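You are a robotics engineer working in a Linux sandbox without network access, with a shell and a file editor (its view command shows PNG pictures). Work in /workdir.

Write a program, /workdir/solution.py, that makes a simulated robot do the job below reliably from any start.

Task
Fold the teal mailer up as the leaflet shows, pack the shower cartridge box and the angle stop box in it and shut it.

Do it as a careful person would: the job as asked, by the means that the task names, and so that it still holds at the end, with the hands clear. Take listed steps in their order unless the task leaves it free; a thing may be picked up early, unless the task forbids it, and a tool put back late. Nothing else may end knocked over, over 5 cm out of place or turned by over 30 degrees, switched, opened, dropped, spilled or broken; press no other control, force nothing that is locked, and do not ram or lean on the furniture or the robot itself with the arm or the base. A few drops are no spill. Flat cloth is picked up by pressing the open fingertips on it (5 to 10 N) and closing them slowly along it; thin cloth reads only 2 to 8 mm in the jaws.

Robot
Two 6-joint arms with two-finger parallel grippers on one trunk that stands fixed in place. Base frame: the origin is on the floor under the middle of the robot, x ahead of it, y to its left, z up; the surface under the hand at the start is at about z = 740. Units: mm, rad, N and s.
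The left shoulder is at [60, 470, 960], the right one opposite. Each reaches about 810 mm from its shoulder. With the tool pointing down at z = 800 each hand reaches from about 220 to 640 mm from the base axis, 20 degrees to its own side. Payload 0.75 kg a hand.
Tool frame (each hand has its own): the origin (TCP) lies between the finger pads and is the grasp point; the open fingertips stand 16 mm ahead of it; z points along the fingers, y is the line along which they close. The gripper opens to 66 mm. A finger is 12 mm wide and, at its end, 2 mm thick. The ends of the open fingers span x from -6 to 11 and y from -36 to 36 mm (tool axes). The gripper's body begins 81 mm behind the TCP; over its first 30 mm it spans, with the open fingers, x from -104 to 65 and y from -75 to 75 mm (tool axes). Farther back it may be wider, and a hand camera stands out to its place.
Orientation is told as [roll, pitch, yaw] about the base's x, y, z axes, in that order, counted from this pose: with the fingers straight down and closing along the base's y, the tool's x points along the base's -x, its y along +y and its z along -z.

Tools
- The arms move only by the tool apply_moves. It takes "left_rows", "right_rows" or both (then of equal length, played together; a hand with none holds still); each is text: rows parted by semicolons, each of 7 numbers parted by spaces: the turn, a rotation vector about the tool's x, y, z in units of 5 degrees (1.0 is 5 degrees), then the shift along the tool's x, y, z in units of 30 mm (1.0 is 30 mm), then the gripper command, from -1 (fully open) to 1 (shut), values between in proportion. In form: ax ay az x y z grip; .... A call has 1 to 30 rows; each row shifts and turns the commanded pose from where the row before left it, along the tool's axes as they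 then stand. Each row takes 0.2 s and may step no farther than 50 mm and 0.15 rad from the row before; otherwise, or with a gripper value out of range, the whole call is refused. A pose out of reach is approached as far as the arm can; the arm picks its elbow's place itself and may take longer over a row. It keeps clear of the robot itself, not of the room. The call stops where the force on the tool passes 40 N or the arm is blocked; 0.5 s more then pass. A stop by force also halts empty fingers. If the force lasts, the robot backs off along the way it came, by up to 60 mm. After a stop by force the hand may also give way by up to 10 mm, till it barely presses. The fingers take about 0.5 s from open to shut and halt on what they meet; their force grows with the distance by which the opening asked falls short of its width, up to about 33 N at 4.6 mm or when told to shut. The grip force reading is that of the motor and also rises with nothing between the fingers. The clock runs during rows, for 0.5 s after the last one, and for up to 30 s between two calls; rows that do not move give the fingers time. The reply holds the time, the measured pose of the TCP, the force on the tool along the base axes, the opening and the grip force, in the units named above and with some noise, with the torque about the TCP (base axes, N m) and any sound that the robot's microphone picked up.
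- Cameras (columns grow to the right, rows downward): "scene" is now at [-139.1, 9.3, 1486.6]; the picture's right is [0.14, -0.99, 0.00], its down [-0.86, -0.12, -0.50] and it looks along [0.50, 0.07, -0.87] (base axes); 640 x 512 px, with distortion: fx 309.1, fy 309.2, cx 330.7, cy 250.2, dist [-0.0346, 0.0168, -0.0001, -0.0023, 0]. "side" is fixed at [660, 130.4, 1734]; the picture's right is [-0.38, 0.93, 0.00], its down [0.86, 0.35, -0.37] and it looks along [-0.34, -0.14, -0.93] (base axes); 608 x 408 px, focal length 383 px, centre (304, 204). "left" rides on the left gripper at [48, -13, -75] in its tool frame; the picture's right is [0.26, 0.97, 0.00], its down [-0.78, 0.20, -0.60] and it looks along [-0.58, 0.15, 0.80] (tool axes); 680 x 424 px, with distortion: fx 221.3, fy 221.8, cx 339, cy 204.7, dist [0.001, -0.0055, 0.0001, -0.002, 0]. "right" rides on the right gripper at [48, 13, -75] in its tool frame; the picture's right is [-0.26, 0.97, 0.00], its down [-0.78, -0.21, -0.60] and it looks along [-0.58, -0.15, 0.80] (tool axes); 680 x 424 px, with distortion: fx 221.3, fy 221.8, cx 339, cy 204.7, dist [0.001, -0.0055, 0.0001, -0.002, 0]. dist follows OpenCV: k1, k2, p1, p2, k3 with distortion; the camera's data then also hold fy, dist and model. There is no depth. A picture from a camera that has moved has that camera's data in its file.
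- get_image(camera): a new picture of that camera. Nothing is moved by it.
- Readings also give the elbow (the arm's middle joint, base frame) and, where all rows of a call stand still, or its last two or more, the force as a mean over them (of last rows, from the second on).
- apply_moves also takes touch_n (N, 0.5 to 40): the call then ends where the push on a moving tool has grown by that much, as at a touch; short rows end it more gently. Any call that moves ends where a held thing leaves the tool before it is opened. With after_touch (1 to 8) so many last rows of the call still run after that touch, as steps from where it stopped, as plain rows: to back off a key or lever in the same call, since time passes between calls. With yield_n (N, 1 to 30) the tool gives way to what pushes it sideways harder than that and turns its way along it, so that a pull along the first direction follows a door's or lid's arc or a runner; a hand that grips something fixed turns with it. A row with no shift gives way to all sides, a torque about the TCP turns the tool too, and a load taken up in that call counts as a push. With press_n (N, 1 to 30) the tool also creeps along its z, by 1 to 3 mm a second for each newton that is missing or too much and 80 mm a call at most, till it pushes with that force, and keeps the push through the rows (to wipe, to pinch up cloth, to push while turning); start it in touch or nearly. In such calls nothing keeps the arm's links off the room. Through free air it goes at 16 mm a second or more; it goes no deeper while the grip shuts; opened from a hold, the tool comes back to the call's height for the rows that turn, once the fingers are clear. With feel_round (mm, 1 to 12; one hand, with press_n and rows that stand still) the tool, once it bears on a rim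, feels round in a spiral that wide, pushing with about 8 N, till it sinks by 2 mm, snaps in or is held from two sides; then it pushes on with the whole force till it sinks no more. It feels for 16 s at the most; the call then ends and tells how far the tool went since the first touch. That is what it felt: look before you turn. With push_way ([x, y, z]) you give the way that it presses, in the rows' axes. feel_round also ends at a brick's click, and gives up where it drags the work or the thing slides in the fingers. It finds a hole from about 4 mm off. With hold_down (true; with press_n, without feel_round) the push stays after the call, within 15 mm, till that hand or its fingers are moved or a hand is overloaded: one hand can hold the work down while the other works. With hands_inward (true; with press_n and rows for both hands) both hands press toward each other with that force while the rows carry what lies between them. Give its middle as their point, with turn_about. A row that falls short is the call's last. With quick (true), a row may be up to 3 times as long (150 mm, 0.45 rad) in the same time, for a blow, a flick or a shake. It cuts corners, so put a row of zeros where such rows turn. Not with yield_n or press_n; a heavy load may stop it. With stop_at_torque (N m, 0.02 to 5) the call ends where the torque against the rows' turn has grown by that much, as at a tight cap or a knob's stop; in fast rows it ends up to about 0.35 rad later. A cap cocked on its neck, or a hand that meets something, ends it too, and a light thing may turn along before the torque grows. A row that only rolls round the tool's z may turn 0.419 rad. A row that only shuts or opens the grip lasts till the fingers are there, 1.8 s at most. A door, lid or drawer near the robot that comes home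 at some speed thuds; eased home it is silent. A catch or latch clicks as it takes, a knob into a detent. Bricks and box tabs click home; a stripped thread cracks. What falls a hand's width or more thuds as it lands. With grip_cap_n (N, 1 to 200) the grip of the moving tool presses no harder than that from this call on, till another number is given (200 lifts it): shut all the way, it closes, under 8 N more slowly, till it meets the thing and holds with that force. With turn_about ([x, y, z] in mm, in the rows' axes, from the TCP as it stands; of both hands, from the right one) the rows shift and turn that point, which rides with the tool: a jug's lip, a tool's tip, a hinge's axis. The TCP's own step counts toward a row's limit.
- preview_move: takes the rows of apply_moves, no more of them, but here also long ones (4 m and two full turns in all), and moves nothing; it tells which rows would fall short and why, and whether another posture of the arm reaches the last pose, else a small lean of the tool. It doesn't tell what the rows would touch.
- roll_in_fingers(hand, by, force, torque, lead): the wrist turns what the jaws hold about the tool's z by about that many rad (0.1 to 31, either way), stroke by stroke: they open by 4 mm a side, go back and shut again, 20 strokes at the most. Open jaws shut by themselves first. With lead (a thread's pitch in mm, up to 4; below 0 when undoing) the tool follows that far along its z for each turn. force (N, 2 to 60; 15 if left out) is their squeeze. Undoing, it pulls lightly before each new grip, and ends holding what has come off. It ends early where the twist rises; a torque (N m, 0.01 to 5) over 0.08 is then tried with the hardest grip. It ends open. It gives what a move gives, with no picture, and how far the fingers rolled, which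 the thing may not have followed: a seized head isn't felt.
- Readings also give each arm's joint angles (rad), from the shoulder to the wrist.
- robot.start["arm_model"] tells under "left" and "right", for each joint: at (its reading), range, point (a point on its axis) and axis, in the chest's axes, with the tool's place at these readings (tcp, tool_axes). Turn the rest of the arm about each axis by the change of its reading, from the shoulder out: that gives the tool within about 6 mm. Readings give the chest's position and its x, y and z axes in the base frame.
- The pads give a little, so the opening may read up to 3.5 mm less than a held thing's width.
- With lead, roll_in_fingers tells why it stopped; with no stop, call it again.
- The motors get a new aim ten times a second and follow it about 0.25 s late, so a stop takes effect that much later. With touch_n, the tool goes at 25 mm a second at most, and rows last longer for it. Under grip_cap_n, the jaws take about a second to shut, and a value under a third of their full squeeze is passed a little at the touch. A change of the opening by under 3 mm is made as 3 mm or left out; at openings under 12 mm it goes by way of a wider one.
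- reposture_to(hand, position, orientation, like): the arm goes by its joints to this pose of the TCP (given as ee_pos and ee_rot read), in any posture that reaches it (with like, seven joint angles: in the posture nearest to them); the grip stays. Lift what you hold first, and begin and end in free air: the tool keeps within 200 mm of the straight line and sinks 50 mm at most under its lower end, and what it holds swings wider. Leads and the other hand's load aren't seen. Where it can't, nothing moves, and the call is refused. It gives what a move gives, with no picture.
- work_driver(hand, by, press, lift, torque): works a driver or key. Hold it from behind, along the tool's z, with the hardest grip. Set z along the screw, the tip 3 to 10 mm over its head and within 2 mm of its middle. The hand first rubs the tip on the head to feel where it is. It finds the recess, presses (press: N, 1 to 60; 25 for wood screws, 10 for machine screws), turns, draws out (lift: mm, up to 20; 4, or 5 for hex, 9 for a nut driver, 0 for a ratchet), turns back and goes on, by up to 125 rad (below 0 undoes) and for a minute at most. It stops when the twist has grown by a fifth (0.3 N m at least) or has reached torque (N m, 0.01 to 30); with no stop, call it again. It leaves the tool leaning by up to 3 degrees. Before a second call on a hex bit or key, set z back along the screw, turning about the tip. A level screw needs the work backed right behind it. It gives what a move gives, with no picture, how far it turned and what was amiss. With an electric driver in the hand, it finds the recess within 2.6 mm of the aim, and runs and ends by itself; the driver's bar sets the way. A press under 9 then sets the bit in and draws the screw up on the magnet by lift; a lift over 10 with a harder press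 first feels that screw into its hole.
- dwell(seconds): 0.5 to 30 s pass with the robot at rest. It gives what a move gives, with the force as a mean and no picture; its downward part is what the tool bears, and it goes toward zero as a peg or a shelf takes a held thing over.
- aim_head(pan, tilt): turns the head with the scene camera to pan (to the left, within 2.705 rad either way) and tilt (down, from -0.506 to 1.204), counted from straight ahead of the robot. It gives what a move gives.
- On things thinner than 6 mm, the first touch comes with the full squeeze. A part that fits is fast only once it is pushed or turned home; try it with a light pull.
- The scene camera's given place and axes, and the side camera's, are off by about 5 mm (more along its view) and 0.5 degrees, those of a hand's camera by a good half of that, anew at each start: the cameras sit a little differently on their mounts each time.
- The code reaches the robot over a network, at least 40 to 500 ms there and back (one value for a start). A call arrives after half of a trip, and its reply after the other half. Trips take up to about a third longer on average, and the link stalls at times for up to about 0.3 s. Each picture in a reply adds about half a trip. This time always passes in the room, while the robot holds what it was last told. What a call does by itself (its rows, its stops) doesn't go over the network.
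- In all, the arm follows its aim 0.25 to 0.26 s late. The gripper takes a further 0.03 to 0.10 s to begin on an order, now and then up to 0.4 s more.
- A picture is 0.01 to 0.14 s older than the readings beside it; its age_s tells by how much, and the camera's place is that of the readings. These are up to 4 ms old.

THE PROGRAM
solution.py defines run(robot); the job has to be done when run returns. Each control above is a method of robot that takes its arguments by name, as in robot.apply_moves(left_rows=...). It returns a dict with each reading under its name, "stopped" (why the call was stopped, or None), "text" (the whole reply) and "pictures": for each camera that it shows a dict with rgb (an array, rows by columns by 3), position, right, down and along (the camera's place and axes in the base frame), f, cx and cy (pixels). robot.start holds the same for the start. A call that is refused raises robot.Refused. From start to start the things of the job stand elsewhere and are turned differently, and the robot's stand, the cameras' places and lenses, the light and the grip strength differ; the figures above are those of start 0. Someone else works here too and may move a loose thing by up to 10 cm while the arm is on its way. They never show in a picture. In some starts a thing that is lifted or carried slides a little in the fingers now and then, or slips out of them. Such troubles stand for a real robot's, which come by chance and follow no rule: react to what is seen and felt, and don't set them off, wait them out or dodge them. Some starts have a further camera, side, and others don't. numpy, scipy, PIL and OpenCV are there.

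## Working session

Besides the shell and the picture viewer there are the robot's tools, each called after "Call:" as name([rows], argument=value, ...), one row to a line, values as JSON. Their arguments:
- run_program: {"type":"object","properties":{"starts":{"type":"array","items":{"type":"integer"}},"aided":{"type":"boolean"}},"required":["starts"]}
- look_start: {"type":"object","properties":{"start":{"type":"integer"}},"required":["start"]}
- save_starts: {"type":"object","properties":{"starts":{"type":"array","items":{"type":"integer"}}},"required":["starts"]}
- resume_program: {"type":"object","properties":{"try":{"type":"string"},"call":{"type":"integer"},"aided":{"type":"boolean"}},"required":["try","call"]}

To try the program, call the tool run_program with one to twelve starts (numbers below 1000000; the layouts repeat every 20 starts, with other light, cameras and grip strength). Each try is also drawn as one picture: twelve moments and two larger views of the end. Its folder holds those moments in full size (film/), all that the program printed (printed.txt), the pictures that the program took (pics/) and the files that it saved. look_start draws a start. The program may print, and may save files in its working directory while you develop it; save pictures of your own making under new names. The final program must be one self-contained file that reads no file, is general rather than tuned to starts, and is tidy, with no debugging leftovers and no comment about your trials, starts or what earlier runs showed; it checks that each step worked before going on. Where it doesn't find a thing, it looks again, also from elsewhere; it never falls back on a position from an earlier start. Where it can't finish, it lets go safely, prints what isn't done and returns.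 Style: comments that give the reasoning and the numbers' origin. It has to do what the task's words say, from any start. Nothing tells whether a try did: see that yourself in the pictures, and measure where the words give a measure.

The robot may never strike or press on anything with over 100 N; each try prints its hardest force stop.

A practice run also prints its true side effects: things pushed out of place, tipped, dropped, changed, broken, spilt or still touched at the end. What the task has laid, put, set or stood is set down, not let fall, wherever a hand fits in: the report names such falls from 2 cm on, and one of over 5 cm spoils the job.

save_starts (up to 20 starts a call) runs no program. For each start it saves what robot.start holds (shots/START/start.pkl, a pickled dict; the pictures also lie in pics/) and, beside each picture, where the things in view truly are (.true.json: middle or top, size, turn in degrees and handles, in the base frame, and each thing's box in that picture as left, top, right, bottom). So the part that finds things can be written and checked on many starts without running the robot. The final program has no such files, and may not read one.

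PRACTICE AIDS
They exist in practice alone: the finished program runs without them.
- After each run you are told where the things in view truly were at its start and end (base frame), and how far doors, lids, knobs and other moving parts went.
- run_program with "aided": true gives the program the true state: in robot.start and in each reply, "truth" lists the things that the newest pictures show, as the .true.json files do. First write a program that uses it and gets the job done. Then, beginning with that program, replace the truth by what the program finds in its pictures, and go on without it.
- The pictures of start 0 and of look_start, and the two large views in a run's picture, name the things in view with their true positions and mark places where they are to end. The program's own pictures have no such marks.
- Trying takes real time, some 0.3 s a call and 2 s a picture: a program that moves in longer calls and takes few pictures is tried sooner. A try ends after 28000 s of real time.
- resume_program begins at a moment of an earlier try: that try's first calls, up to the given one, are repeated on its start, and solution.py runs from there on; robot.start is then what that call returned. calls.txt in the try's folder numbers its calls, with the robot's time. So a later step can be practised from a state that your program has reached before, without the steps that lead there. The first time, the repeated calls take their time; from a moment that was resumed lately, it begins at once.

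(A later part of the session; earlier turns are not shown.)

```bash
cd /workdir; cat dev/a_math.py dev/b_model.py dev/c_arm.py
```

```text
import re

import cv2
import numpy as np
from scipy.spatial.transform import Rotation

EX, EY, EZ = np.eye(3)
TABLE = 740.0


class Trouble(Exception):
    """A step did not work out."""


class OutOfReach(Trouble):
    """The arm cannot take a pose, or not smoothly."""


def vec(*a):
    return np.array(a, float)


def unit(v):
    return np.asarray(v, float) / np.linalg.norm(v)


def sind(a):
    return np.sin(np.radians(a))


def cosd(a):
    return np.cos(np.radians(a))


def wrap(a, period=360):
    return (a + period / 2) % period - period / 2


def expm(v):
    return cv2.Rodrigues(np.array(v, float))[0]


def logm(R):
    return Rotation.from_matrix(R).as_rotvec()


def rot(axis, degrees):
    return expm(unit(axis) * np.radians(degrees))


def heading(degrees):
    return vec(cosd(degrees), sind(degrees), 0)


def frame(z, y):
    """Tool axes with the fingers along z, closing as nearly along y as can be."""
    z = unit(z)
    y = unit(y - z * (y @ z))
    return np.c_[np.cross(y, z), y, z]


def slant(way, dip, up):
    """Fingers along the level direction `way`, dipped by `dip` degrees, one above the other.

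    up = 1 puts the tool's +y on top, -1 its -y.
    """
    return frame(way * cosd(dip) - EZ * sind(dip), up * (way * sind(dip) + EZ * cosd(dip)))


# ------------------------------------------------------------------ the mailer's shape
# Its own axes: x along the long side, y from the front wall toward the lid, z up, the
# origin under the middle of the floor. The outline is that of the flat blank, in mm.
CARD = 3.0


def both_halves(half):
    return half + [(-x, y) for x, y in half[::-1]]


def strip(x0, x1, y):
    return [(x0, -y), (x1, -y), (x1, y), (x0, y)]


EAR = [(90, 53.2), (132, 54), (136.2, 58.5), (136.2, 84.5), (113, 98.5), (90, 100.5)]
WING = [(82, 105.5), (97, 112), (109.5, 124.7), (122.8, 148), (122.8, 181.2), (82, 195.8)]
# name: the panel it hangs on, a point of its crease, the way out from there, its outline
PANELS = {
    'floor': (None, (0, 0), (1, 0), strip(-93.3, 93.3, 51.5)),
    'front': ('floor', (0, -51.5), (0, -1), both_halves([(11, -102), (90, -102), (90, -51.5)])),
    'back': ('floor', (0, 51.5), (0, 1), both_halves([(90, 51.5), (90, 102.6)])),
    'lid': ('back', (0, 102.6), (0, 1), both_halves([(82, 102.6), (82, 202.1)])),
    'tuck': ('lid', (0, 202.1), (0, 1),
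             both_halves([(76.5, 202.1), (76.5, 224), (74.7, 234), (67, 244), (55, 247)])),
}
END = {1: ' right', -1: ' left'}
for _side, _end in END.items():
    for _name, _parent, _x, _outline in (
            ('front ear', 'front', 90, [(x, -y) for x, y in EAR]),
            ('back ear', 'back', 90, EAR),
            ('wing', 'lid', 82, WING),
            ('outer', 'floor', 93.3, strip(93.3, 144.3, 52.7)),
            ('rim', 'outer' + _end, 144.3, strip(144.3, 151.1, 48.5)),
            ('inner', 'rim' + _end, 151.1, [(151.1, -48.5), (199.8, -45.8), (199.8, 45.8), (151.1, 48.5)])):
        PANELS[_name + _end] = (_parent, (_side * _x, 0), (_side, 0), [(_side * x, y) for x, y in _outline])
INDEX = {name: i for i, name in enumerate(PANELS)}
CORNERS = [np.array([(x, y, z) for x, y in panel[3] for z in (0, CARD)]) for panel in PANELS.values()]
# CARRIED[i, j]: panel i moves when crease j turns
CARRIED = np.eye(len(PANELS), dtype=bool)
for _name, _panel in PANELS.items():
    if _panel[0]:
        CARRIED[INDEX[_name]] |= CARRIED[INDEX[_panel[0]]]


def outline_samples(spacing=4.0):
    """Panel, place and direction of points along both faces' outlines."""
    found = []
    for i, (_, _, _, outline) in enumerate(PANELS.values()):
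        outline = np.array(outline, float)
        for a, b in zip(outline, np.roll(outline, -1, 0)):
            n = max(1, int(np.linalg.norm(b - a) / spacing))
            found += [(i, *(a + (b - a) * (k + 0.5) / n), z, *unit(b - a), 0) for k in range(n) for z in (0, CARD)]
    found = np.array(found)
    # The thumb notch takes 22 mm out of the front wall's edge.
    found = found[(np.abs(found[:, 1]) > 12) | (found[:, 2] > -100)]
    return found[:, 0].astype(int), found[:, 1:4], found[:, 4:]


SAMPLES = outline_samples()


def place_panels(x, y, angles):
    """Rotation, shift, crease axis and crease point of each panel; angles[0] is the yaw."""
    R, t, axes = [rot(EZ, angles[0])], [vec(x, y, TABLE)], [EZ]
    points = [t[0]]
    for (parent, crease, out, _), angle in zip(list(PANELS.values())[1:], angles[1:]):
        j, crease, axis = INDEX[parent], vec(*crease, CARD / 2), vec(out[1], -out[0], 0)
        turn = rot(axis, angle)
        axes.append(R[j] @ axis)
        points.append(t[j] + R[j] @ crease)
        t.append(t[j] + R[j] @ (crease - turn @ crease))
        R.append(R[j] @ turn)
    return np.array(R), np.array(t), np.array(axes), np.array(points)


# ------------------------------------------------------------------ the arms
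JOINTS = [0, 1, 3, 4, 5, 6]  # the third of the seven readings belongs to no joint
# Measured on the arms: how stiff each joint's motor is (N mm/rad), and by how much (rad)
# friction keeps it short of its aim.
STIFFNESS = vec(80, 230, 220, 50, 90, 15) * 1000
STICKING = vec(0.004, 0.0115, 0.0085, 0.004, 0.0035, 0.006)
OPEN = 66.0
TIP = vec(3, 0, 16)  # middle of the shut fingertips, in tool axes
# The finger on the +y side with the jaws shut: a pyramid from the tip to the knuckle, then a post.
FINGER = np.array([(-3, 0, 16), (9, 0, 16), (-3, 2.5, 16), (9, 2.5, 16), (-21, 7, -58), (29, 6, -52),
                   (29, 20, -52), (24, 27, -60), (-21, 26, -60), (-21, 8, -81), (19, 8, -81),
                   (19, 30, -81), (-21, 30, -81)], float)


def block(xs, ys, zs):
    return np.array([(x, y, z) for x in xs for y in ys for z in zs], float)


# The gripper's body is a cross of the fingers' rail and the camera bracket, then comes the wrist.
BODY = [block((-22, 22), (-75, 75), (-120, -81)), block((-104, 65), (-25, 25), (-140, -65)),
        block((-35, 35), (-35, 35), (-230, -110))]


class Kinematics:
    def __init__(self, start, hand):
        model, chest = start['arm_model'][hand], np.array(start['chest position'], float)
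        self.at = np.array(model['at'])[JOINTS]
        self.low, self.high = np.array(model['range'])[JOINTS].T
        self.points = np.array(model['point'], float)[JOINTS] + chest
        self.axes = np.array([unit(model['axis'][j]) for j in JOINTS])
        self.tcp = np.array(model['tcp']) + chest
        self.tool = Rotation.from_matrix(np.array(model['tool_axes']).T).as_matrix()

    def forward(self, q):
        """The TCP, the tool's axes, and each joint's axis and a point on it."""
        R, t, axes, points = np.eye(3), np.zeros(3), [], []
        for axis, point, turn in zip(self.axes, self.points, q - self.at):
            axes.append(R @ axis)
            points.append(R @ point + t)
            Q = expm(axis * turn)
            t, R = t + R @ (point - Q @ point), R @ Q
        return R @ self.tcp + t, R @ self.tool, np.array(axes), np.array(points)

    def inverse(self, p, R, q):
        """Joint angles near q for a pose, and what is left (mm; turns count at the hand's length)."""
        q = np.array(q, float)
        for _ in range(60):
            now, Q, axes, points = self.forward(q)
            error = np.r_[p - now, logm(R @ Q.T) * 200]
            if np.abs(error).max() < 0.01:
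                break
            J = np.r_[np.cross(axes, now - points).T, axes.T * 200]
            step = np.linalg.solve(J.T @ J + np.eye(6) * min(100, error @ error * 0.01 + 1e-3), J.T @ error)
            q += step * min(1, 0.3 / np.abs(step).max())
        return q, np.abs(error).max()

    def posture(self, p, R):
        """The one posture used for a pose: elbow up, wrist bent downward."""
        q = self.inverse(p, R, self.at)[0]
        if q[4] < 0:
            q[3:] = q[3] + np.pi, -q[4], q[5] + np.pi
        return wrap(q, 2 * np.pi)

    def allows(self, q):
        return bool(((q > self.low + 0.06) & (q < self.high - 0.06)).all())


class Arm:
    """One arm, steered by the true pose (p, R) of a working point `tip` on the tool.

    The motors get that pose's joint angles, less the encoders' offsets that the cameras
    have shown, plus what friction will swallow, plus what it takes to press with `force`.
    """

    def __init__(self, bot, hand):
        self.bot, self.hand = bot, hand
        self.side = -1 if hand == 'left' else 1  # the arm reaches in along side * y
        self.kin = Kinematics(bot.reading, hand)
        self.offsets = np.zeros(6)
        self.tip, self.opening = TIP, OPEN
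        # Per joint: a steady lag and the friction's band, learnt from moves through the air.
        self.lag = np.c_[np.zeros(6), STICKING]
        self.lag_cov = np.tile(np.diag([0.003 ** 2, 0.002 ** 2]), (6, 1, 1))
        self.restart()

    def read_pose(self):
        r = self.bot.reading
        turn = Rotation.from_euler('xyz', r[self.hand + '_ee_rot']).as_matrix()
        return np.array(r[self.hand + '_ee_pos'], float), turn @ np.diag([-1.0, 1, -1])

    def read_joints(self, pose=None):
        near = np.array(self.bot.reading[self.hand + '_joint angles'])[JOINTS]
        return self.kin.inverse(*(pose or self.read_pose()), near)[0]

    def true_pose(self):
        return self.kin.forward(self.read_joints() + self.offsets)[:2]

    def where(self):
        p, R = self.true_pose()
        return p + R @ self.tip

    def gap(self):
        return self.bot.reading[self.hand + '_opening']

    def felt(self):
        return np.array(self.bot.reading[self.hand + '_ft_force'], float)

    def from_here(self):
        """Plan on from where the hand has got to, not from where it was sent."""
        self.q, self.p, self.R = self.read_joints(), self.where(), self.true_pose()[1]

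    def restart(self):
        """After a stop the robot takes the measured pose as its command."""
        self.from_here()
        self.sent, self.aim = self.read_pose(), self.q.copy()
        self.force, self.extra, self.lean, self.give = np.zeros(3), np.zeros(3), np.zeros(6), np.zeros(6)

    def work_with(self, tip):
        self.p, self.tip = self.p + self.R @ (tip - self.tip), tip

    def row(self, p, R, opening):
        """The row that takes the command toward this pose, as far as a row may."""
        p0, R0 = self.sent
        turn = logm(R0.T @ R)
        part = 1 / max(1, np.linalg.norm(p - p0) / 49, np.linalg.norm(turn) / 0.147)
        self.sent = p0 + (p - p0) * part, R0 @ expm(turn * part)
        values = np.r_[np.degrees(turn) / 5 * part, (p - p0) @ R0 / 30 * part, np.clip(1 - 2 * opening / OPEN, -1, 1)]
        return ' '.join('%.5f' % v for v in values)

    def solve(self, p, R, near):
        q, left = self.kin.inverse(p - R @ self.tip, R, near + self.offsets)
        if left > 0.5 or not self.kin.allows(q - self.offsets):
            raise OutOfReach(f'the {self.hand} hand cannot reach {np.round(p)}')
        return q - self.offsets

    def plan(self, way):
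        """Commands, one a row, through the waypoints: dicts of p, R, opening, force, step (mm a row), n (rows)."""
        before, commands = dict(self.__dict__), []
        try:
            for point in way:
                p0, R0, f0 = self.p, self.R, self.force
                p1, R1, f1 = point.get('p', p0), point.get('R', R0), point.get('force', f0)
                self.opening = point.get('opening', self.opening)
                turn = logm(R0.T @ R1)
                # A row may carry the TCP 50 mm and 0.15 rad; the rest is room for the corrections.
                n = int(np.ceil(max(point.get('n', 1), np.linalg.norm(p1 - p0) / point.get('step', 25),
                                    np.linalg.norm(p1 - p0 - (R1 - R0) @ self.tip) / 34,
                                    np.linalg.norm(turn) / 0.1) - 1e-6))
                for t in np.arange(1, n + 1) / n:
                    commands += self.step_to(p0 + (p1 - p0) * t, R0 @ expm(turn * t), f0 + (f1 - f0) * t)
                self.p, self.R, self.force = p1, R1, f1
        except OutOfReach:
            self.__dict__.update(before)
            raise
        return commands

    def step_to(self, p, R, force):
        q = self.solve(p, R, self.q)
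        if np.abs(q - self.q).max() > 0.35:
            raise OutOfReach(f'the {self.hand} wrist would whip round at {np.round(p)}')
        _, _, axes, points = self.kin.forward(q + self.offsets)
        give = np.cross(axes, p - points) @ (force + self.extra * force.any()) / STIFFNESS
        # Friction acts against the way a joint last went; it flips within a milliradian.
        self.lean = np.clip(self.lean + (q - self.q + 0.3 * (give - self.give)) / 0.001, -1, 1)
        self.lag_cov = self.lag_cov + np.diag([np.abs(q - self.q).max() * 0.006 ** 2, 0])
        self.q, self.give = q, give
        before, self.aim = self.aim, q + self.lag[:, 0] + self.lean * self.lag[:, 1] + give
        (p0, R0), (p1, R1) = self.kin.forward(before)[:2], self.kin.forward(self.aim)[:2]
        n = int(max(np.linalg.norm(p1 - p0) / 48, np.linalg.norm(logm(R0.T @ R1)) / 0.145)) + 1
        return [self.command(before + (self.aim - before) * (i + 1) / n) for i in range(n)]

    def command(self, aim):
        return *self.kin.forward(aim)[:2], self.opening

    def learn(self, q_before):
        """Kalman step for each joint that has just slid to rest in free air."""
        q = self.read_joints()
        for j in range(6):
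            if abs(q[j] - q_before[j]) > 0.003 and abs(self.lean[j]) == 1:
                h, P = vec(1, self.lean[j]), self.lag_cov[j]
                gain = P @ h / (h @ P @ h + 0.002 ** 2)
                self.lag[j] += gain * (self.aim[j] - q[j] - h @ self.lag[j])
                P -= np.outer(gain, h @ P)

    def follow(self, way, **options):
        return self.bot.play({self: way}, **options)

    def go(self, **point):
        return self.follow([point])

    def fly(self, way, within=None):
        """Follow the way through free air; with `within`, nudge until that near its end."""
        self.bot.fly({self: way}, within)

    def insist(self, within, most):
        """In touch: push on, by up to `most` N more than planned, till the tip is that near its place."""
        for _ in range(3):
            short = self.p - self.where()
            if np.linalg.norm(short) < within:
                return True
            self.q = self.read_joints()
            _, _, axes, points = self.kin.forward(self.q + self.offsets)
            levers = np.cross(axes, self.p - points)
            extra = self.extra + 0.7 * np.linalg.solve(levers.T @ (levers / STIFFNESS[:, None]), short)
            self.extra = extra / max(1, np.linalg.norm(extra) / most)
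            self.follow([{}])
        return np.linalg.norm(self.p - self.where()) < within

    def swing_way(self, p, R, **point):
        """Waypoints that turn all joints evenly, which no wrist singularity can upset."""
        q0, q1 = self.q, self.solve(p, R, self.kin.posture(p - R @ self.tip, R) - self.offsets)
        n = int(np.abs(q1 - q0).max() / 0.055) + 1
        poses = [self.kin.forward(q0 + (q1 - q0) * i / n + self.offsets)[:2] for i in range(1, n + 1)]
        return [dict(point, p=tcp + Q @ self.tip, R=Q, step=40) for tcp, Q in poses]

    def fingers(self):
        """Corner points of both fingers in the base frame."""
        p, R = self.true_pose()
        return [p + ((FINGER + EY * self.gap() / 2) * vec(1, s, 1)) @ R.T for s in (1, -1)]

    def links(self):
        """Rough convex bodies of the gripper's body, the forearm and the upper arm."""
        p, R, _, points = self.kin.forward(self.read_joints() + self.offsets)
        cube = block(*[(-32, 32)] * 3)
        return [p + part @ R.T for part in BODY] + [np.r_[points[i] + cube, points[j] + cube] for i, j in ((1, 2), (2, 4))]
```

```bash
cd /workdir; cat dev/d_sight.py dev/e_bot.py dev/z_debug.py dev/x19.py
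```

```text
# ------------------------------------------------------------------ seeing
def look_up(image, uv):
    return cv2.remap(image, uv[..., 0].astype(np.float32), uv[..., 1].astype(np.float32), cv2.INTER_LINEAR)


def camera_pose(picture):
    axes = np.array([picture['right'], picture['down'], picture['along']], float).T
    return np.array(picture['position'], float), Rotation.from_matrix(axes).as_matrix()


class View:
    """A picture freed of lens distortion, with its camera's pose."""

    def __init__(self, camera, picture):
        self.camera = camera
        self.given = self.p, self.R = camera_pose(picture)
        self.f, self.c = vec(picture['f'], picture.get('fy', picture['f'])), vec(picture['cx'], picture['cy'])
        K = np.array([[self.f[0], 0, self.c[0]], [0, self.f[1], self.c[1]], [0, 0, 1]])
        dist = np.array(picture.get('dist', np.zeros(5)), float)
        self.rgb = cv2.undistort(np.ascontiguousarray(picture['rgb'], np.uint8), K, dist)
        self.shape = self.rgb.shape[:2]
        inside = cv2.undistort(np.full(self.shape, 255, np.uint8), K, dist)
        self.usable = (cv2.erode(inside, np.ones((3, 3), np.uint8), borderValue=0) > 250).astype(np.float32)
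        self.soft = cv2.GaussianBlur(self.rgb.astype(np.float32), (0, 0), 0.7)
        red, green = self.soft[..., 0], self.soft[..., 1]
        # About +0.3 on the card, -0.2 on wood and 0 on the robot, in light and in shade.
        self.teal = (green - red) / (green + red + 12)

    def local(self, P):
        return (P - self.p) @ self.R

    def pixel(self, P):
        Q = self.local(P)
        return Q[..., :2] / np.maximum(Q[..., 2:], 5) * self.f + self.c

    def at_height(self, uv, z):
        rays = np.c_[(np.reshape(uv, (-1, 2)) - self.c) / self.f, np.ones(np.size(uv) // 2)] @ self.R.T
        return self.p + rays * (z - self.p[2]) / rays[:, 2:]

    def cover(self, bodies):
        """Mask of the pixels that these convex bodies cover."""
        mask, near = np.zeros(self.shape, np.uint8), 8
        for corners in bodies:
            Q = self.local(corners)
            behind, ahead = Q[Q[:, 2] < near, None], Q[None, Q[:, 2] >= near]
            if ahead.size:
                cut = behind + (ahead - behind) * (near - behind[..., 2:]) / (ahead - behind)[..., 2:]
                Q = np.r_[ahead[0], cut.reshape(-1, 3)]
                outline = cv2.convexHull(((Q[:, :2] / Q[:, 2:] * self.f + self.c) * 16).astype(np.int32))
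                cv2.fillConvexPoly(mask, outline, 1, cv2.LINE_8, 4)
        return mask

    def ignore(self, bodies, margin):
        self.usable[cv2.dilate(self.cover(bodies), np.ones((2 * margin + 1,) * 2, np.uint8)) > 0] = 0

    def silhouette(self, R, t):
        """Samples on the posed mailer's silhouette: panel, place, pixel and outward normal."""
        panel, P, along = SAMPLES
        P, along = np.einsum('nij,nj->ni', R[panel], P) + t[panel], np.einsum('nij,nj->ni', R[panel], along)
        uv = self.pixel(P)
        d = self.pixel(P + along * 0.1) - uv
        normal = np.c_[d[:, 1], -d[:, 0]] / (np.linalg.norm(d, axis=1, keepdims=True) + 1e-9)
        mask = self.cover([c @ Q.T + p for c, Q, p in zip(CORNERS, R, t)]).astype(np.float32)
        drop = look_up(mask, uv[:, None] + normal[:, None] * vec(-4, -2, 2, 4)[:, None]) @ vec(1, 1, -1, -1)
        keep = (np.abs(drop) > 1.7) & (self.local(P)[:, 2] > 15) & (look_up(self.usable, uv[:, None])[:, 0] > 0.99)
        return panel[keep], P[keep], uv[keep], (normal * np.sign(drop)[:, None])[keep]

    def edge_offsets(self, uv, normal, reach):
        """How far along each normal the nearest end of the teal lies (nan if none within reach)."""
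        if not len(uv):
            return np.zeros(0)
        steps = np.arange(-reach - 4, reach + 5.0)
        line = uv[:, None] + normal[:, None] * steps[:, None]
        teal, usable = look_up(self.teal, line), look_up(self.usable, line) > 0.99
        i = np.arange(4, len(steps) - 5)
        inner, outer = np.minimum(teal[:, i - 2], teal[:, i - 3]), np.maximum(teal[:, i + 3], teal[:, i + 4])
        half = (inner + outer) / 2
        edge = ((inner > 0.06) & (outer < 0) & (inner - outer > 0.14) & (teal[:, i] >= half)
                & (teal[:, i + 1] < half) & usable[:, i - 3] & usable[:, i + 4])
        offset = np.where(edge, steps[i] + (teal[:, i] - half) / np.maximum(teal[:, i] - teal[:, i + 1], 1e-3), 1e9)
        offset = offset[np.arange(len(uv)), np.abs(offset).argmin(1)]
        return np.where(offset < 1e8, offset, np.nan)


class Sight:
    """A Kalman filter over all that the pictures tell.

    Its state (mm, degrees): per arm six encoder offsets and the hand camera's error on its
    mount; the head camera's error; the mailer's x, y, yaw and its sixteen crease angles.
    """
    FIRST = {'left': 0, 'right': 12, 'scene': 24}
    XY, ANGLES = 30, 32

    def __init__(self, bot):
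        self.bot = bot
        # The maker's figures: tips 2 to 6 degrees off, mostly at the wrist; the head camera
        # 5 mm and 0.5 degrees off, a hand camera a good half of that.
        arm = [1, 0.6, 0.6, 3, 2, 2] + [3] * 3 + [0.3] * 3
        self.x = np.zeros(self.ANGLES + len(PANELS))
        self.P = np.diag(np.r_[arm, arm, [6] * 3, [0.5] * 3, [0.01] * (2 + len(PANELS))] ** 2)
        self.mounts = {}
        for arm in bot.arms:
            (p, R), (cp, cR) = arm.read_pose(), camera_pose(bot.reading['pictures'][arm.hand])
            self.mounts[arm.hand] = R.T @ (cp - p), R.T @ cR

    # --- the mailer as now believed
    def centre(self):
        return vec(*self.x[self.XY:self.ANGLES], TABLE)

    def yaw(self):
        return self.x[self.ANGLES]

    def axes(self):
        return rot(EZ, self.yaw()).T

    def point(self, x, y, z):
        return self.centre() + vec(x, y, z) @ self.axes()

    def angle(self, panel):
        return self.x[self.ANGLES + INDEX[panel]]

    def panels(self, x=None):
        x = self.x if x is None else x
        return place_panels(x[self.XY], x[self.XY + 1], x[self.ANGLES:])

    def posed(self, panel, point, angles):
        """Where a point of the blank would be at these crease angles, and its panel's rotation."""
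        x = self.x.copy()
        for name, angle in angles.items():
            x[self.ANGLES + INDEX[name]] = angle
        R, t = (part[INDEX[panel]] for part in self.panels(x)[:2])
        return R @ point + t, R

    def reset(self, i, value, spread):
        self.P[i, :] = self.P[:, i] = 0
        self.x[i], self.P[i, i] = value, spread ** 2

    def expect(self, panel, angle, spread):
        self.reset(self.ANGLES + INDEX[panel], angle, spread)

    def expect_place(self, p, yaw, mm, degrees):
        self.reset(self.XY, p[0], mm)
        self.reset(self.XY + 1, p[1], mm)
        self.expect('floor', yaw, degrees)

    def loosen(self, mm, degrees):
        i = np.arange(self.XY, self.ANGLES + 1)
        self.P[i, i] += vec(mm, mm, degrees) ** 2

    # --- pictures
    def view(self, camera):
        view = View(camera, self.bot.picture(camera))
        if camera != 'scene':
            shift, turn = self.mounts[camera]
            tool = view.R @ turn.T
            view.joints = self.bot.arm(camera).read_joints((view.p - tool @ shift, tool))
        self.aim(view, self.x)
        for arm in self.bot.arms:
            view.ignore(*((arm.fingers(), 8) if arm.hand == camera else (arm.fingers() + arm.links(), 3)))
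        return view

    def aim(self, view, x):
        """Pose the view's camera for state x; returns how its shift and turn (rad) follow x."""
        i, B = self.FIRST[view.camera], np.zeros((6, len(x)))
        if view.camera == 'scene':
            tool, (p, R) = np.eye(3), view.given
        else:
            tcp, tool, axes, points = self.bot.arm(view.camera).kin.forward(view.joints + np.radians(x[i:i + 6]))
            shift, turn = self.mounts[view.camera]
            p, R = tcp + tool @ shift, tool @ turn
            B[:, i:i + 6] = np.radians(np.r_[np.cross(axes, p - points).T, axes.T])
            i += 6
        view.p, view.R = p + tool @ x[i:i + 3], expm(tool @ np.radians(x[i + 3:i + 6])) @ R
        B[:3, i:i + 3], B[3:, i + 3:i + 6] = tool, np.radians(tool)
        return B

    def match(self, view, x, reach):
        """Offsets (px) from the model's silhouette to the teal's edge, and how they follow x."""
        B = self.aim(view, x)
        R, t, axes, points = self.panels(x)
        panel, P, uv, normal = view.silhouette(R, t)
        offset = view.edge_offsets(uv, normal, reach)
        C, n = view.local(P), normal * view.f
        pull = np.c_[n, -(n * C[:, :2]).sum(1) / C[:, 2]] / C[:, 2:] @ view.R.T
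        J = -np.c_[pull, np.cross(P - view.p, pull)] @ B
        J[:, self.XY:self.ANGLES] = pull[:, :2]
        J[:, self.ANGLES:] = np.radians(np.einsum('nj,nkj->nk', pull, np.cross(axes, P[:, None] - points))) * CARRIED[panel]
        return offset, J, uv, panel

    def fit(self, views, x, reaches):
        """Robust Gauss-Newton from x, with a shrinking search; returns state, information, fitting share."""
        prior = information = np.linalg.inv(self.P)
        for reach in reaches:
            found = [self.match(view, x, reach) for view in views]
            offset, J = np.concatenate([f[0] for f in found]), np.concatenate([f[1] for f in found])
            offset, J = offset[np.isfinite(offset)], J[np.isfinite(offset)]
            step, scale = np.zeros(len(x)), max(reach / 4, 1)
            for _ in range(4):
                # Neighbouring samples err alike, so four of them count as one.
                weight = 1 / (1 + ((offset - J @ step) / scale) ** 2) ** 2 / scale ** 2 / 4
                information = J.T @ (J * weight[:, None]) + prior
                step = np.linalg.solve(information, J.T @ (weight * offset) + prior @ (self.x - x))
            x = x + step
        offset = np.concatenate([self.match(view, x, 3)[0] for view in views])
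        hits = int((np.abs(offset) < 1.5).sum())
        return x, information, hits, hits / max(len(offset), 1)

    def update(self, views, tries=1, share=0.5):
        """Take the views in, if the model comes to fit that share of their silhouettes."""
        spread = np.linalg.cholesky(self.P)
        best, random = None, np.random.default_rng(0)
        for i in range(tries):
            start = self.x + (spread @ random.normal(size=len(self.x)) if i else 0)
            x, information, hits, fitting = self.fit(views, start, (30, 20, 12, 8, 5, 4, 3, 3))
            score = hits * fitting - (x - self.x) @ np.linalg.solve(self.P, x - self.x)
            if best is None or score > best[0]:
                best = score, x, information, hits, fitting
            if fitting > 0.85:
                break
        _, x, information, hits, fitting = best
        self.bot.debug_fit(views, x, hits, fitting)
        good = fitting >= share and hits >= 40
        if good:
            self.x, self.P = x, np.linalg.inv(information)
            self.P = (self.P + self.P.T) / 2
            for arm in self.bot.arms:
                i = self.FIRST[arm.hand]
                arm.offsets = np.radians(x[i:i + 6])
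        for view in views:
            self.aim(view, self.x)
        return good

    def look(self, *cameras, **options):
        return self.update([self.view(camera) for camera in cameras], **options)

    def find_blank(self):
        """Search the head camera's picture, seen from above, for the flat blank at any yaw."""
        view, cell = self.view('scene'), 4.0
        xs, ys = np.arange(-40, 900, cell), np.arange(-600, 600, cell)
        grid = np.stack(np.broadcast_arrays(xs[:, None], ys[None], TABLE + CARD), -1)
        teal = np.clip(look_up(view.teal, view.pixel(grid)), -0.15, 0.15)
        best, half = (-np.inf,), 66  # the blank reaches 257 mm from its origin
        for yaw in range(0, 360, 4):
            shape = np.zeros((2 * half + 1,) * 2, np.uint8)
            for corners in CORNERS:
                cells = (corners @ rot(EZ, yaw).T)[:, 1::-1] / cell + half
                cv2.fillConvexPoly(shape, cv2.convexHull((cells * 16).astype(np.int32)), 1, cv2.LINE_8, 4)
            # Teal inside counts for it, teal in a band around it against it.
            template = 2.0 * shape - cv2.dilate(shape, np.ones((9, 9), np.uint8))
            _, score, _, (j, i) = cv2.minMaxLoc(cv2.matchTemplate(teal, template.astype(np.float32), cv2.TM_CCORR))
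            best = max(best, (score, xs[i + half], ys[j + half], yaw))
        self.expect_place(best[1:3], best[3], 15, 4)
        return self.update([view], share=0.4)


# ------------------------------------------------------------------ the robot as a whole
class Bot:
    def __init__(self, robot):
        self.robot, self.reading = robot, robot.start
        self.arms = self.left, self.right = Arm(self, 'left'), Arm(self, 'right')
        self.sight = Sight(self)

    def arm(self, hand):
        return self.left if hand == 'left' else self.right

    def call(self, control, **arguments):
        reply = getattr(self.robot, control)(**arguments)
        if 'left_ee_pos' in reply:
            self.reading = reply
        return reply

    def picture(self, camera):
        return self.call('get_image', camera=camera)['pictures'][camera]

    def play(self, ways, **options):
        """Take each arm along its way, together. False if the robot stopped short."""
        before = {arm: dict(arm.__dict__) for arm in ways}
        try:
            plans = {arm: arm.plan(way) for arm, way in ways.items()}
        except OutOfReach:
            for arm in ways:
                arm.__dict__.update(before[arm])
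            raise
        count, done = max(map(len, plans.values())), 0
        for _ in range(count + 3):
            rows = {arm.hand + '_rows': ';'.join(arm.row(*plan[min(i, len(plan) - 1)]) for i in range(done, min(done + 30, count)))
                    for arm, plan in plans.items()}
            reply, options = self.call('apply_moves', **rows, **options), {}
            if 'left the tool' in (reply['stopped'] or ''):
                # Card sliding past a finger counts as a loss. Any stop slackens both arms, so both go on.
                for arm in self.arms:
                    arm.sent = arm.read_pose()
                    plans.setdefault(arm, [arm.command(arm.aim)])
                done += max(int(re.search(r'row (\d+)', reply['text']).group(1)), 1)
                count = max(count, done + 2)
            elif reply['stopped'] or 'short' in reply['text']:
                for arm in self.arms:
                    arm.restart()
                return False
            else:
                done += 30
            if done >= count:
                break
        return True

    def fly(self, ways, within=None):
        for arm in ways:
            arm.extra = np.zeros(3)
        for _ in range(4):
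            before = {arm: arm.read_joints() for arm in ways}
            if not self.play({arm: [dict(way[0], force=np.zeros(3))] + way[1:] for arm, way in ways.items()}):
                raise Trouble('a hand met something on its way')
            for arm in ways:
                arm.learn(before[arm])
            ways = {arm: [{}] for arm in ways if within and np.linalg.norm(arm.where() - arm.p) > within}
            if not ways:
                break
            for arm in ways:
                arm.q = arm.read_joints()


# ================= development only
import pickle, base64
np.set_printoptions(precision=1, suppress=True, linewidth=200)
TN={'front wall':'front','back wall':'back','lid':'lid','tuck flap':'tuck'}
for _e in ('left','right'):
    TN.update({f'{_e} front ear':f'front ear {_e}',f'{_e} back ear':f'back ear {_e}',f'{_e} lid wing':f'wing {_e}',f'{_e} outer wall':f'outer {_e}',f'{_e} wall top':f'rim {_e}',f'{_e} inner wall':f'inner {_e}'})
def short(n): return ''.join(w[0] for w in n.split()) if ' ' in n else n
class DevBot(Job):
    def __init__(s,robot):
        s.n=0;s.T={};s.last={};s.S={};s.mark=None
        if 'SNAP' in globals():
            d=pickle.loads(base64.b64decode(SNAP));s.robot=robot
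            s.__dict__.update(d['bot']);s.arms=s.left,s.right=Arm.__new__(Arm),Arm.__new__(Arm);s.sight=Sight.__new__(Sight)
            for o,v in zip((*s.arms,s.sight),d['parts']): o.__dict__.update(v);o.bot=s
            for a in s.arms: a.__dict__.setdefault('extra',np.zeros(3));k=Kinematics.__new__(Kinematics);k.__dict__.update(a.kin);a.kin=k
        else: super().__init__(robot)
        s.upd(robot.start)
    def snap(s):
        bot={k:v for k,v in s.__dict__.items() if k not in('robot','arms','left','right','sight')}
        bot['reading']={k:v for k,v in s.reading.items() if k not in('pictures','truth','arm_model')}
        parts=[{k:(v.__dict__ if k=='kin' else v) for k,v in o.__dict__.items() if k!='bot'} for o in (*s.arms,s.sight)]
        with open('state.pkl','ab') as f: pickle.dump(dict(n=s.n,bot=bot,parts=parts),f)
    def log(s,*a):
        if s.S.get('loud') or 'DRY' in globals(): print(*a)
        with open('log.txt','a') as f: print(*a,file=f)
    def upd(s,r):
        for t in r.get('truth') or []:
            o=s.T.get(t['name']);s.T[t['name']]=dict(t,n=s.n)
            if o and t['name'] in('teal mailer','shower cartridge box','angle stop box'):
                d=np.linalg.norm(np.subtract(o['centre'],t['centre']))
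                if d>12: s.log('   moved',s.n,t['name'],o['centre'],t['centre'],o['yaw'],t['yaw'])
    def call(s,control,**k):
        s.n+=1;r=super().call(control,**k);s.upd(r)
        if r.get('stopped') or 'short' in r.get('text','') or s.extra(r): s.log('!!',s.n,control,(r.get('stopped') or '')[:70],s.extra(r)[:200])
        return r
    def picture(s,camera):
        s.snap();pic=super().picture(camera)
        if 'DRY' not in globals():
            with open('v%03d_%s.pkl'%(s.n,camera),'wb') as f: pickle.dump(dict(pic,T=s.T,rgb=cv2.imencode('.png',np.ascontiguousarray(pic['rgb']))[1]),f)
        return pic
    def play(s,ways,**k):
        if 'DRY' in globals(): s.robot.bot=s
        return super().play(ways,**k)
    def extra(s,r):
        std=('time_s','left_','right_','chest','head pan','right joints','left joints','stopped in','stops so far')
        return ' | '.join(l for l in r.get('text','').split('\n') if l.strip() and not l.startswith(std)) if 'left_ee_pos' in r else ''
    def tang(s,name): return s.truth().get(name,0)
    def truth(s): return {TN[k[12:]]:t['now'] for k,t in s.T.items() if k[12:] in TN}
    def tr(s,full=False):
        cur={short(k):round(v) for k,v in s.truth().items()};m=s.T.get('teal mailer');o=[]
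        if m: cur['M']=(*m['centre'],m['yaw'],m['tilt'])
        for k,v in cur.items():
            if (full and v!=0) or s.last.get(k,0)!=v: o.append(f'{k}={v:.0f}' if k!='M' else 'M=(%.0f %.0f %.0f y%.0f t%.0f)'%v)
        s.last=cur;return ' '.join(o)
    def say(s,tag,*arms):
        Q=s.sight.axes();o=f'#{s.n} {tag}'
        for a in arms:
            p=a.where();o+=f" {a.hand[0]}{Q@(p-s.sight.centre())} e{Q@(p-a.p)} F{np.round(Q@a.felt()).astype(int)}"+(' w%.1f'%a.gap() if 1<a.gap()<64 else '')
        s.log(o,s.tr());s.snap()
    def debug_fit(s,views,x,hits,share):
        m=s.T.get('teal mailer');t=s.truth();o=''
        if m: o='d(%.1f %.1f %.1f)'%(x[30]-m['centre'][0],x[31]-m['centre'][1],wrap(x[32]-m['yaw']))
        o+=''.join(f' {short(k)}={x[32+INDEX[k]]:.0f}/{v:.0f}' for k,v in t.items() if abs(x[32+INDEX[k]]-v)>2.5)
        if s.S.get('verbose',1) or share<.6: s.log(f"   see#{s.n} {''.join(v.camera[0] for v in views)} {hits} {share:.2f} {o}")
        for v in views:
            off,J,uv,_=s.sight.match(v,x,3);im=v.rgb.copy();im[v.usable<.5]//=2
            for p,e in zip(uv,off): cv2.circle(im,tuple(np.round(p).astype(int)),0 if v.camera=='scene' else 1,(255,255,0) if abs(e)<1.5 else (255,0,0),-1)
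            cv2.imwrite('o%03d_%s.jpg'%(s.n,v.camera),im[::-1,::-1,::-1] if v.camera!='scene' else im[...,::-1])
    def adopt(s,spread=.5):
        for k,v in s.truth().items(): s.sight.expect(k,v,spread)
        m=s.T['teal mailer'];s.sight.expect_place(m['centre'],m['yaw'],spread,spread)
    def sync(s,tol=14,**want):
        want={k.replace('_',' '):v for k,v in want.items()}
        if 'DRY' in globals():
            for k,v in want.items(): s.sight.expect(k,v,1)
            return
        s.snap();s.call('get_image',camera='scene');s.adopt();s.say('sync')
        if s.T['teal mailer']['tilt']>4 or any(abs(s.tang(k)-v)>tol for k,v in want.items()): raise Trouble('off %s'%want)
    def survey(s):
        if 'DRY' in globals(): return super().survey()
        if s.S.get('low') and s.placed_once():
            s.fly({a:s.view_way(a,200,0,105,45) for a in s.arms if not a.force.any()})
            s.picture('left');s.picture('right')
        if not s.S.get('truth'): return super().survey()
        keep=s.sight.x.copy(),s.sight.P.copy(),[a.offsets for a in s.arms]
        ok=super().survey()
        if s.placed_once():
            s.sight.x,s.sight.P=keep[:2]
            for a,o in zip(s.arms,keep[2]): a.offsets=o
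            s.adopt()
        return True
    def placed_once(s): return s.S.get('placed')
    def placed(s):
        r=super().placed()
        if r: s.S['placed']=1
        return r
    def note(s,what):
        s.snap();cur=s.tr(True).split(' M=');prev=s.S.get('prev',[]);s.S['prev']=cur[0].split()
        o=f"#{s.n} {what}: "+' '.join(c for c in cur[0].split() if c not in prev)+' '+cur[-1]
        s.log('==',o)
        if 'DRY' not in globals() and not s.S.get('loud'): s.S.setdefault('notes',[]).append(o)
def run(robot):
    b=DevBot(robot)
    try: main(b)
    except Trouble as e:
        import traceback;print('TROUBLE',e,[f.name+':%d'%f.lineno for f in traceback.extract_tb(e.__traceback__)][2:])
    finally: b.snap();print(*b.S.get('notes',[])[-2:],sep='\n');print('END',b.n,b.tr(True))
def main(b):
    S=b.sight;L,R=b.arms
    b.S.update(truth=1,low=1)
    if b.n==0:
        b.park(*b.arms);S.find_blank();b.calibrate();b.note('cal')
    b.fold_box()
    for A,name,x,c in ((L,'shower cartridge box',-29,1),(R,'angle stop box',46,0)):
        t=b.T[name];b.S['w']=t['size'][1]
        b.pick(A,t['centre'],t['yaw'],t['size'])
        b.place(A,x,S.axes()[c],t['size']);b.S['w']=0
        b.survey();t=b.T[name];b.note('%s %s %.0f %.0f'%(name,S.axes()@(t['centre']-S.centre()),t['yaw']-S.yaw(),t['tilt']))
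    b.shut_box()
    b.park(L,R)
```

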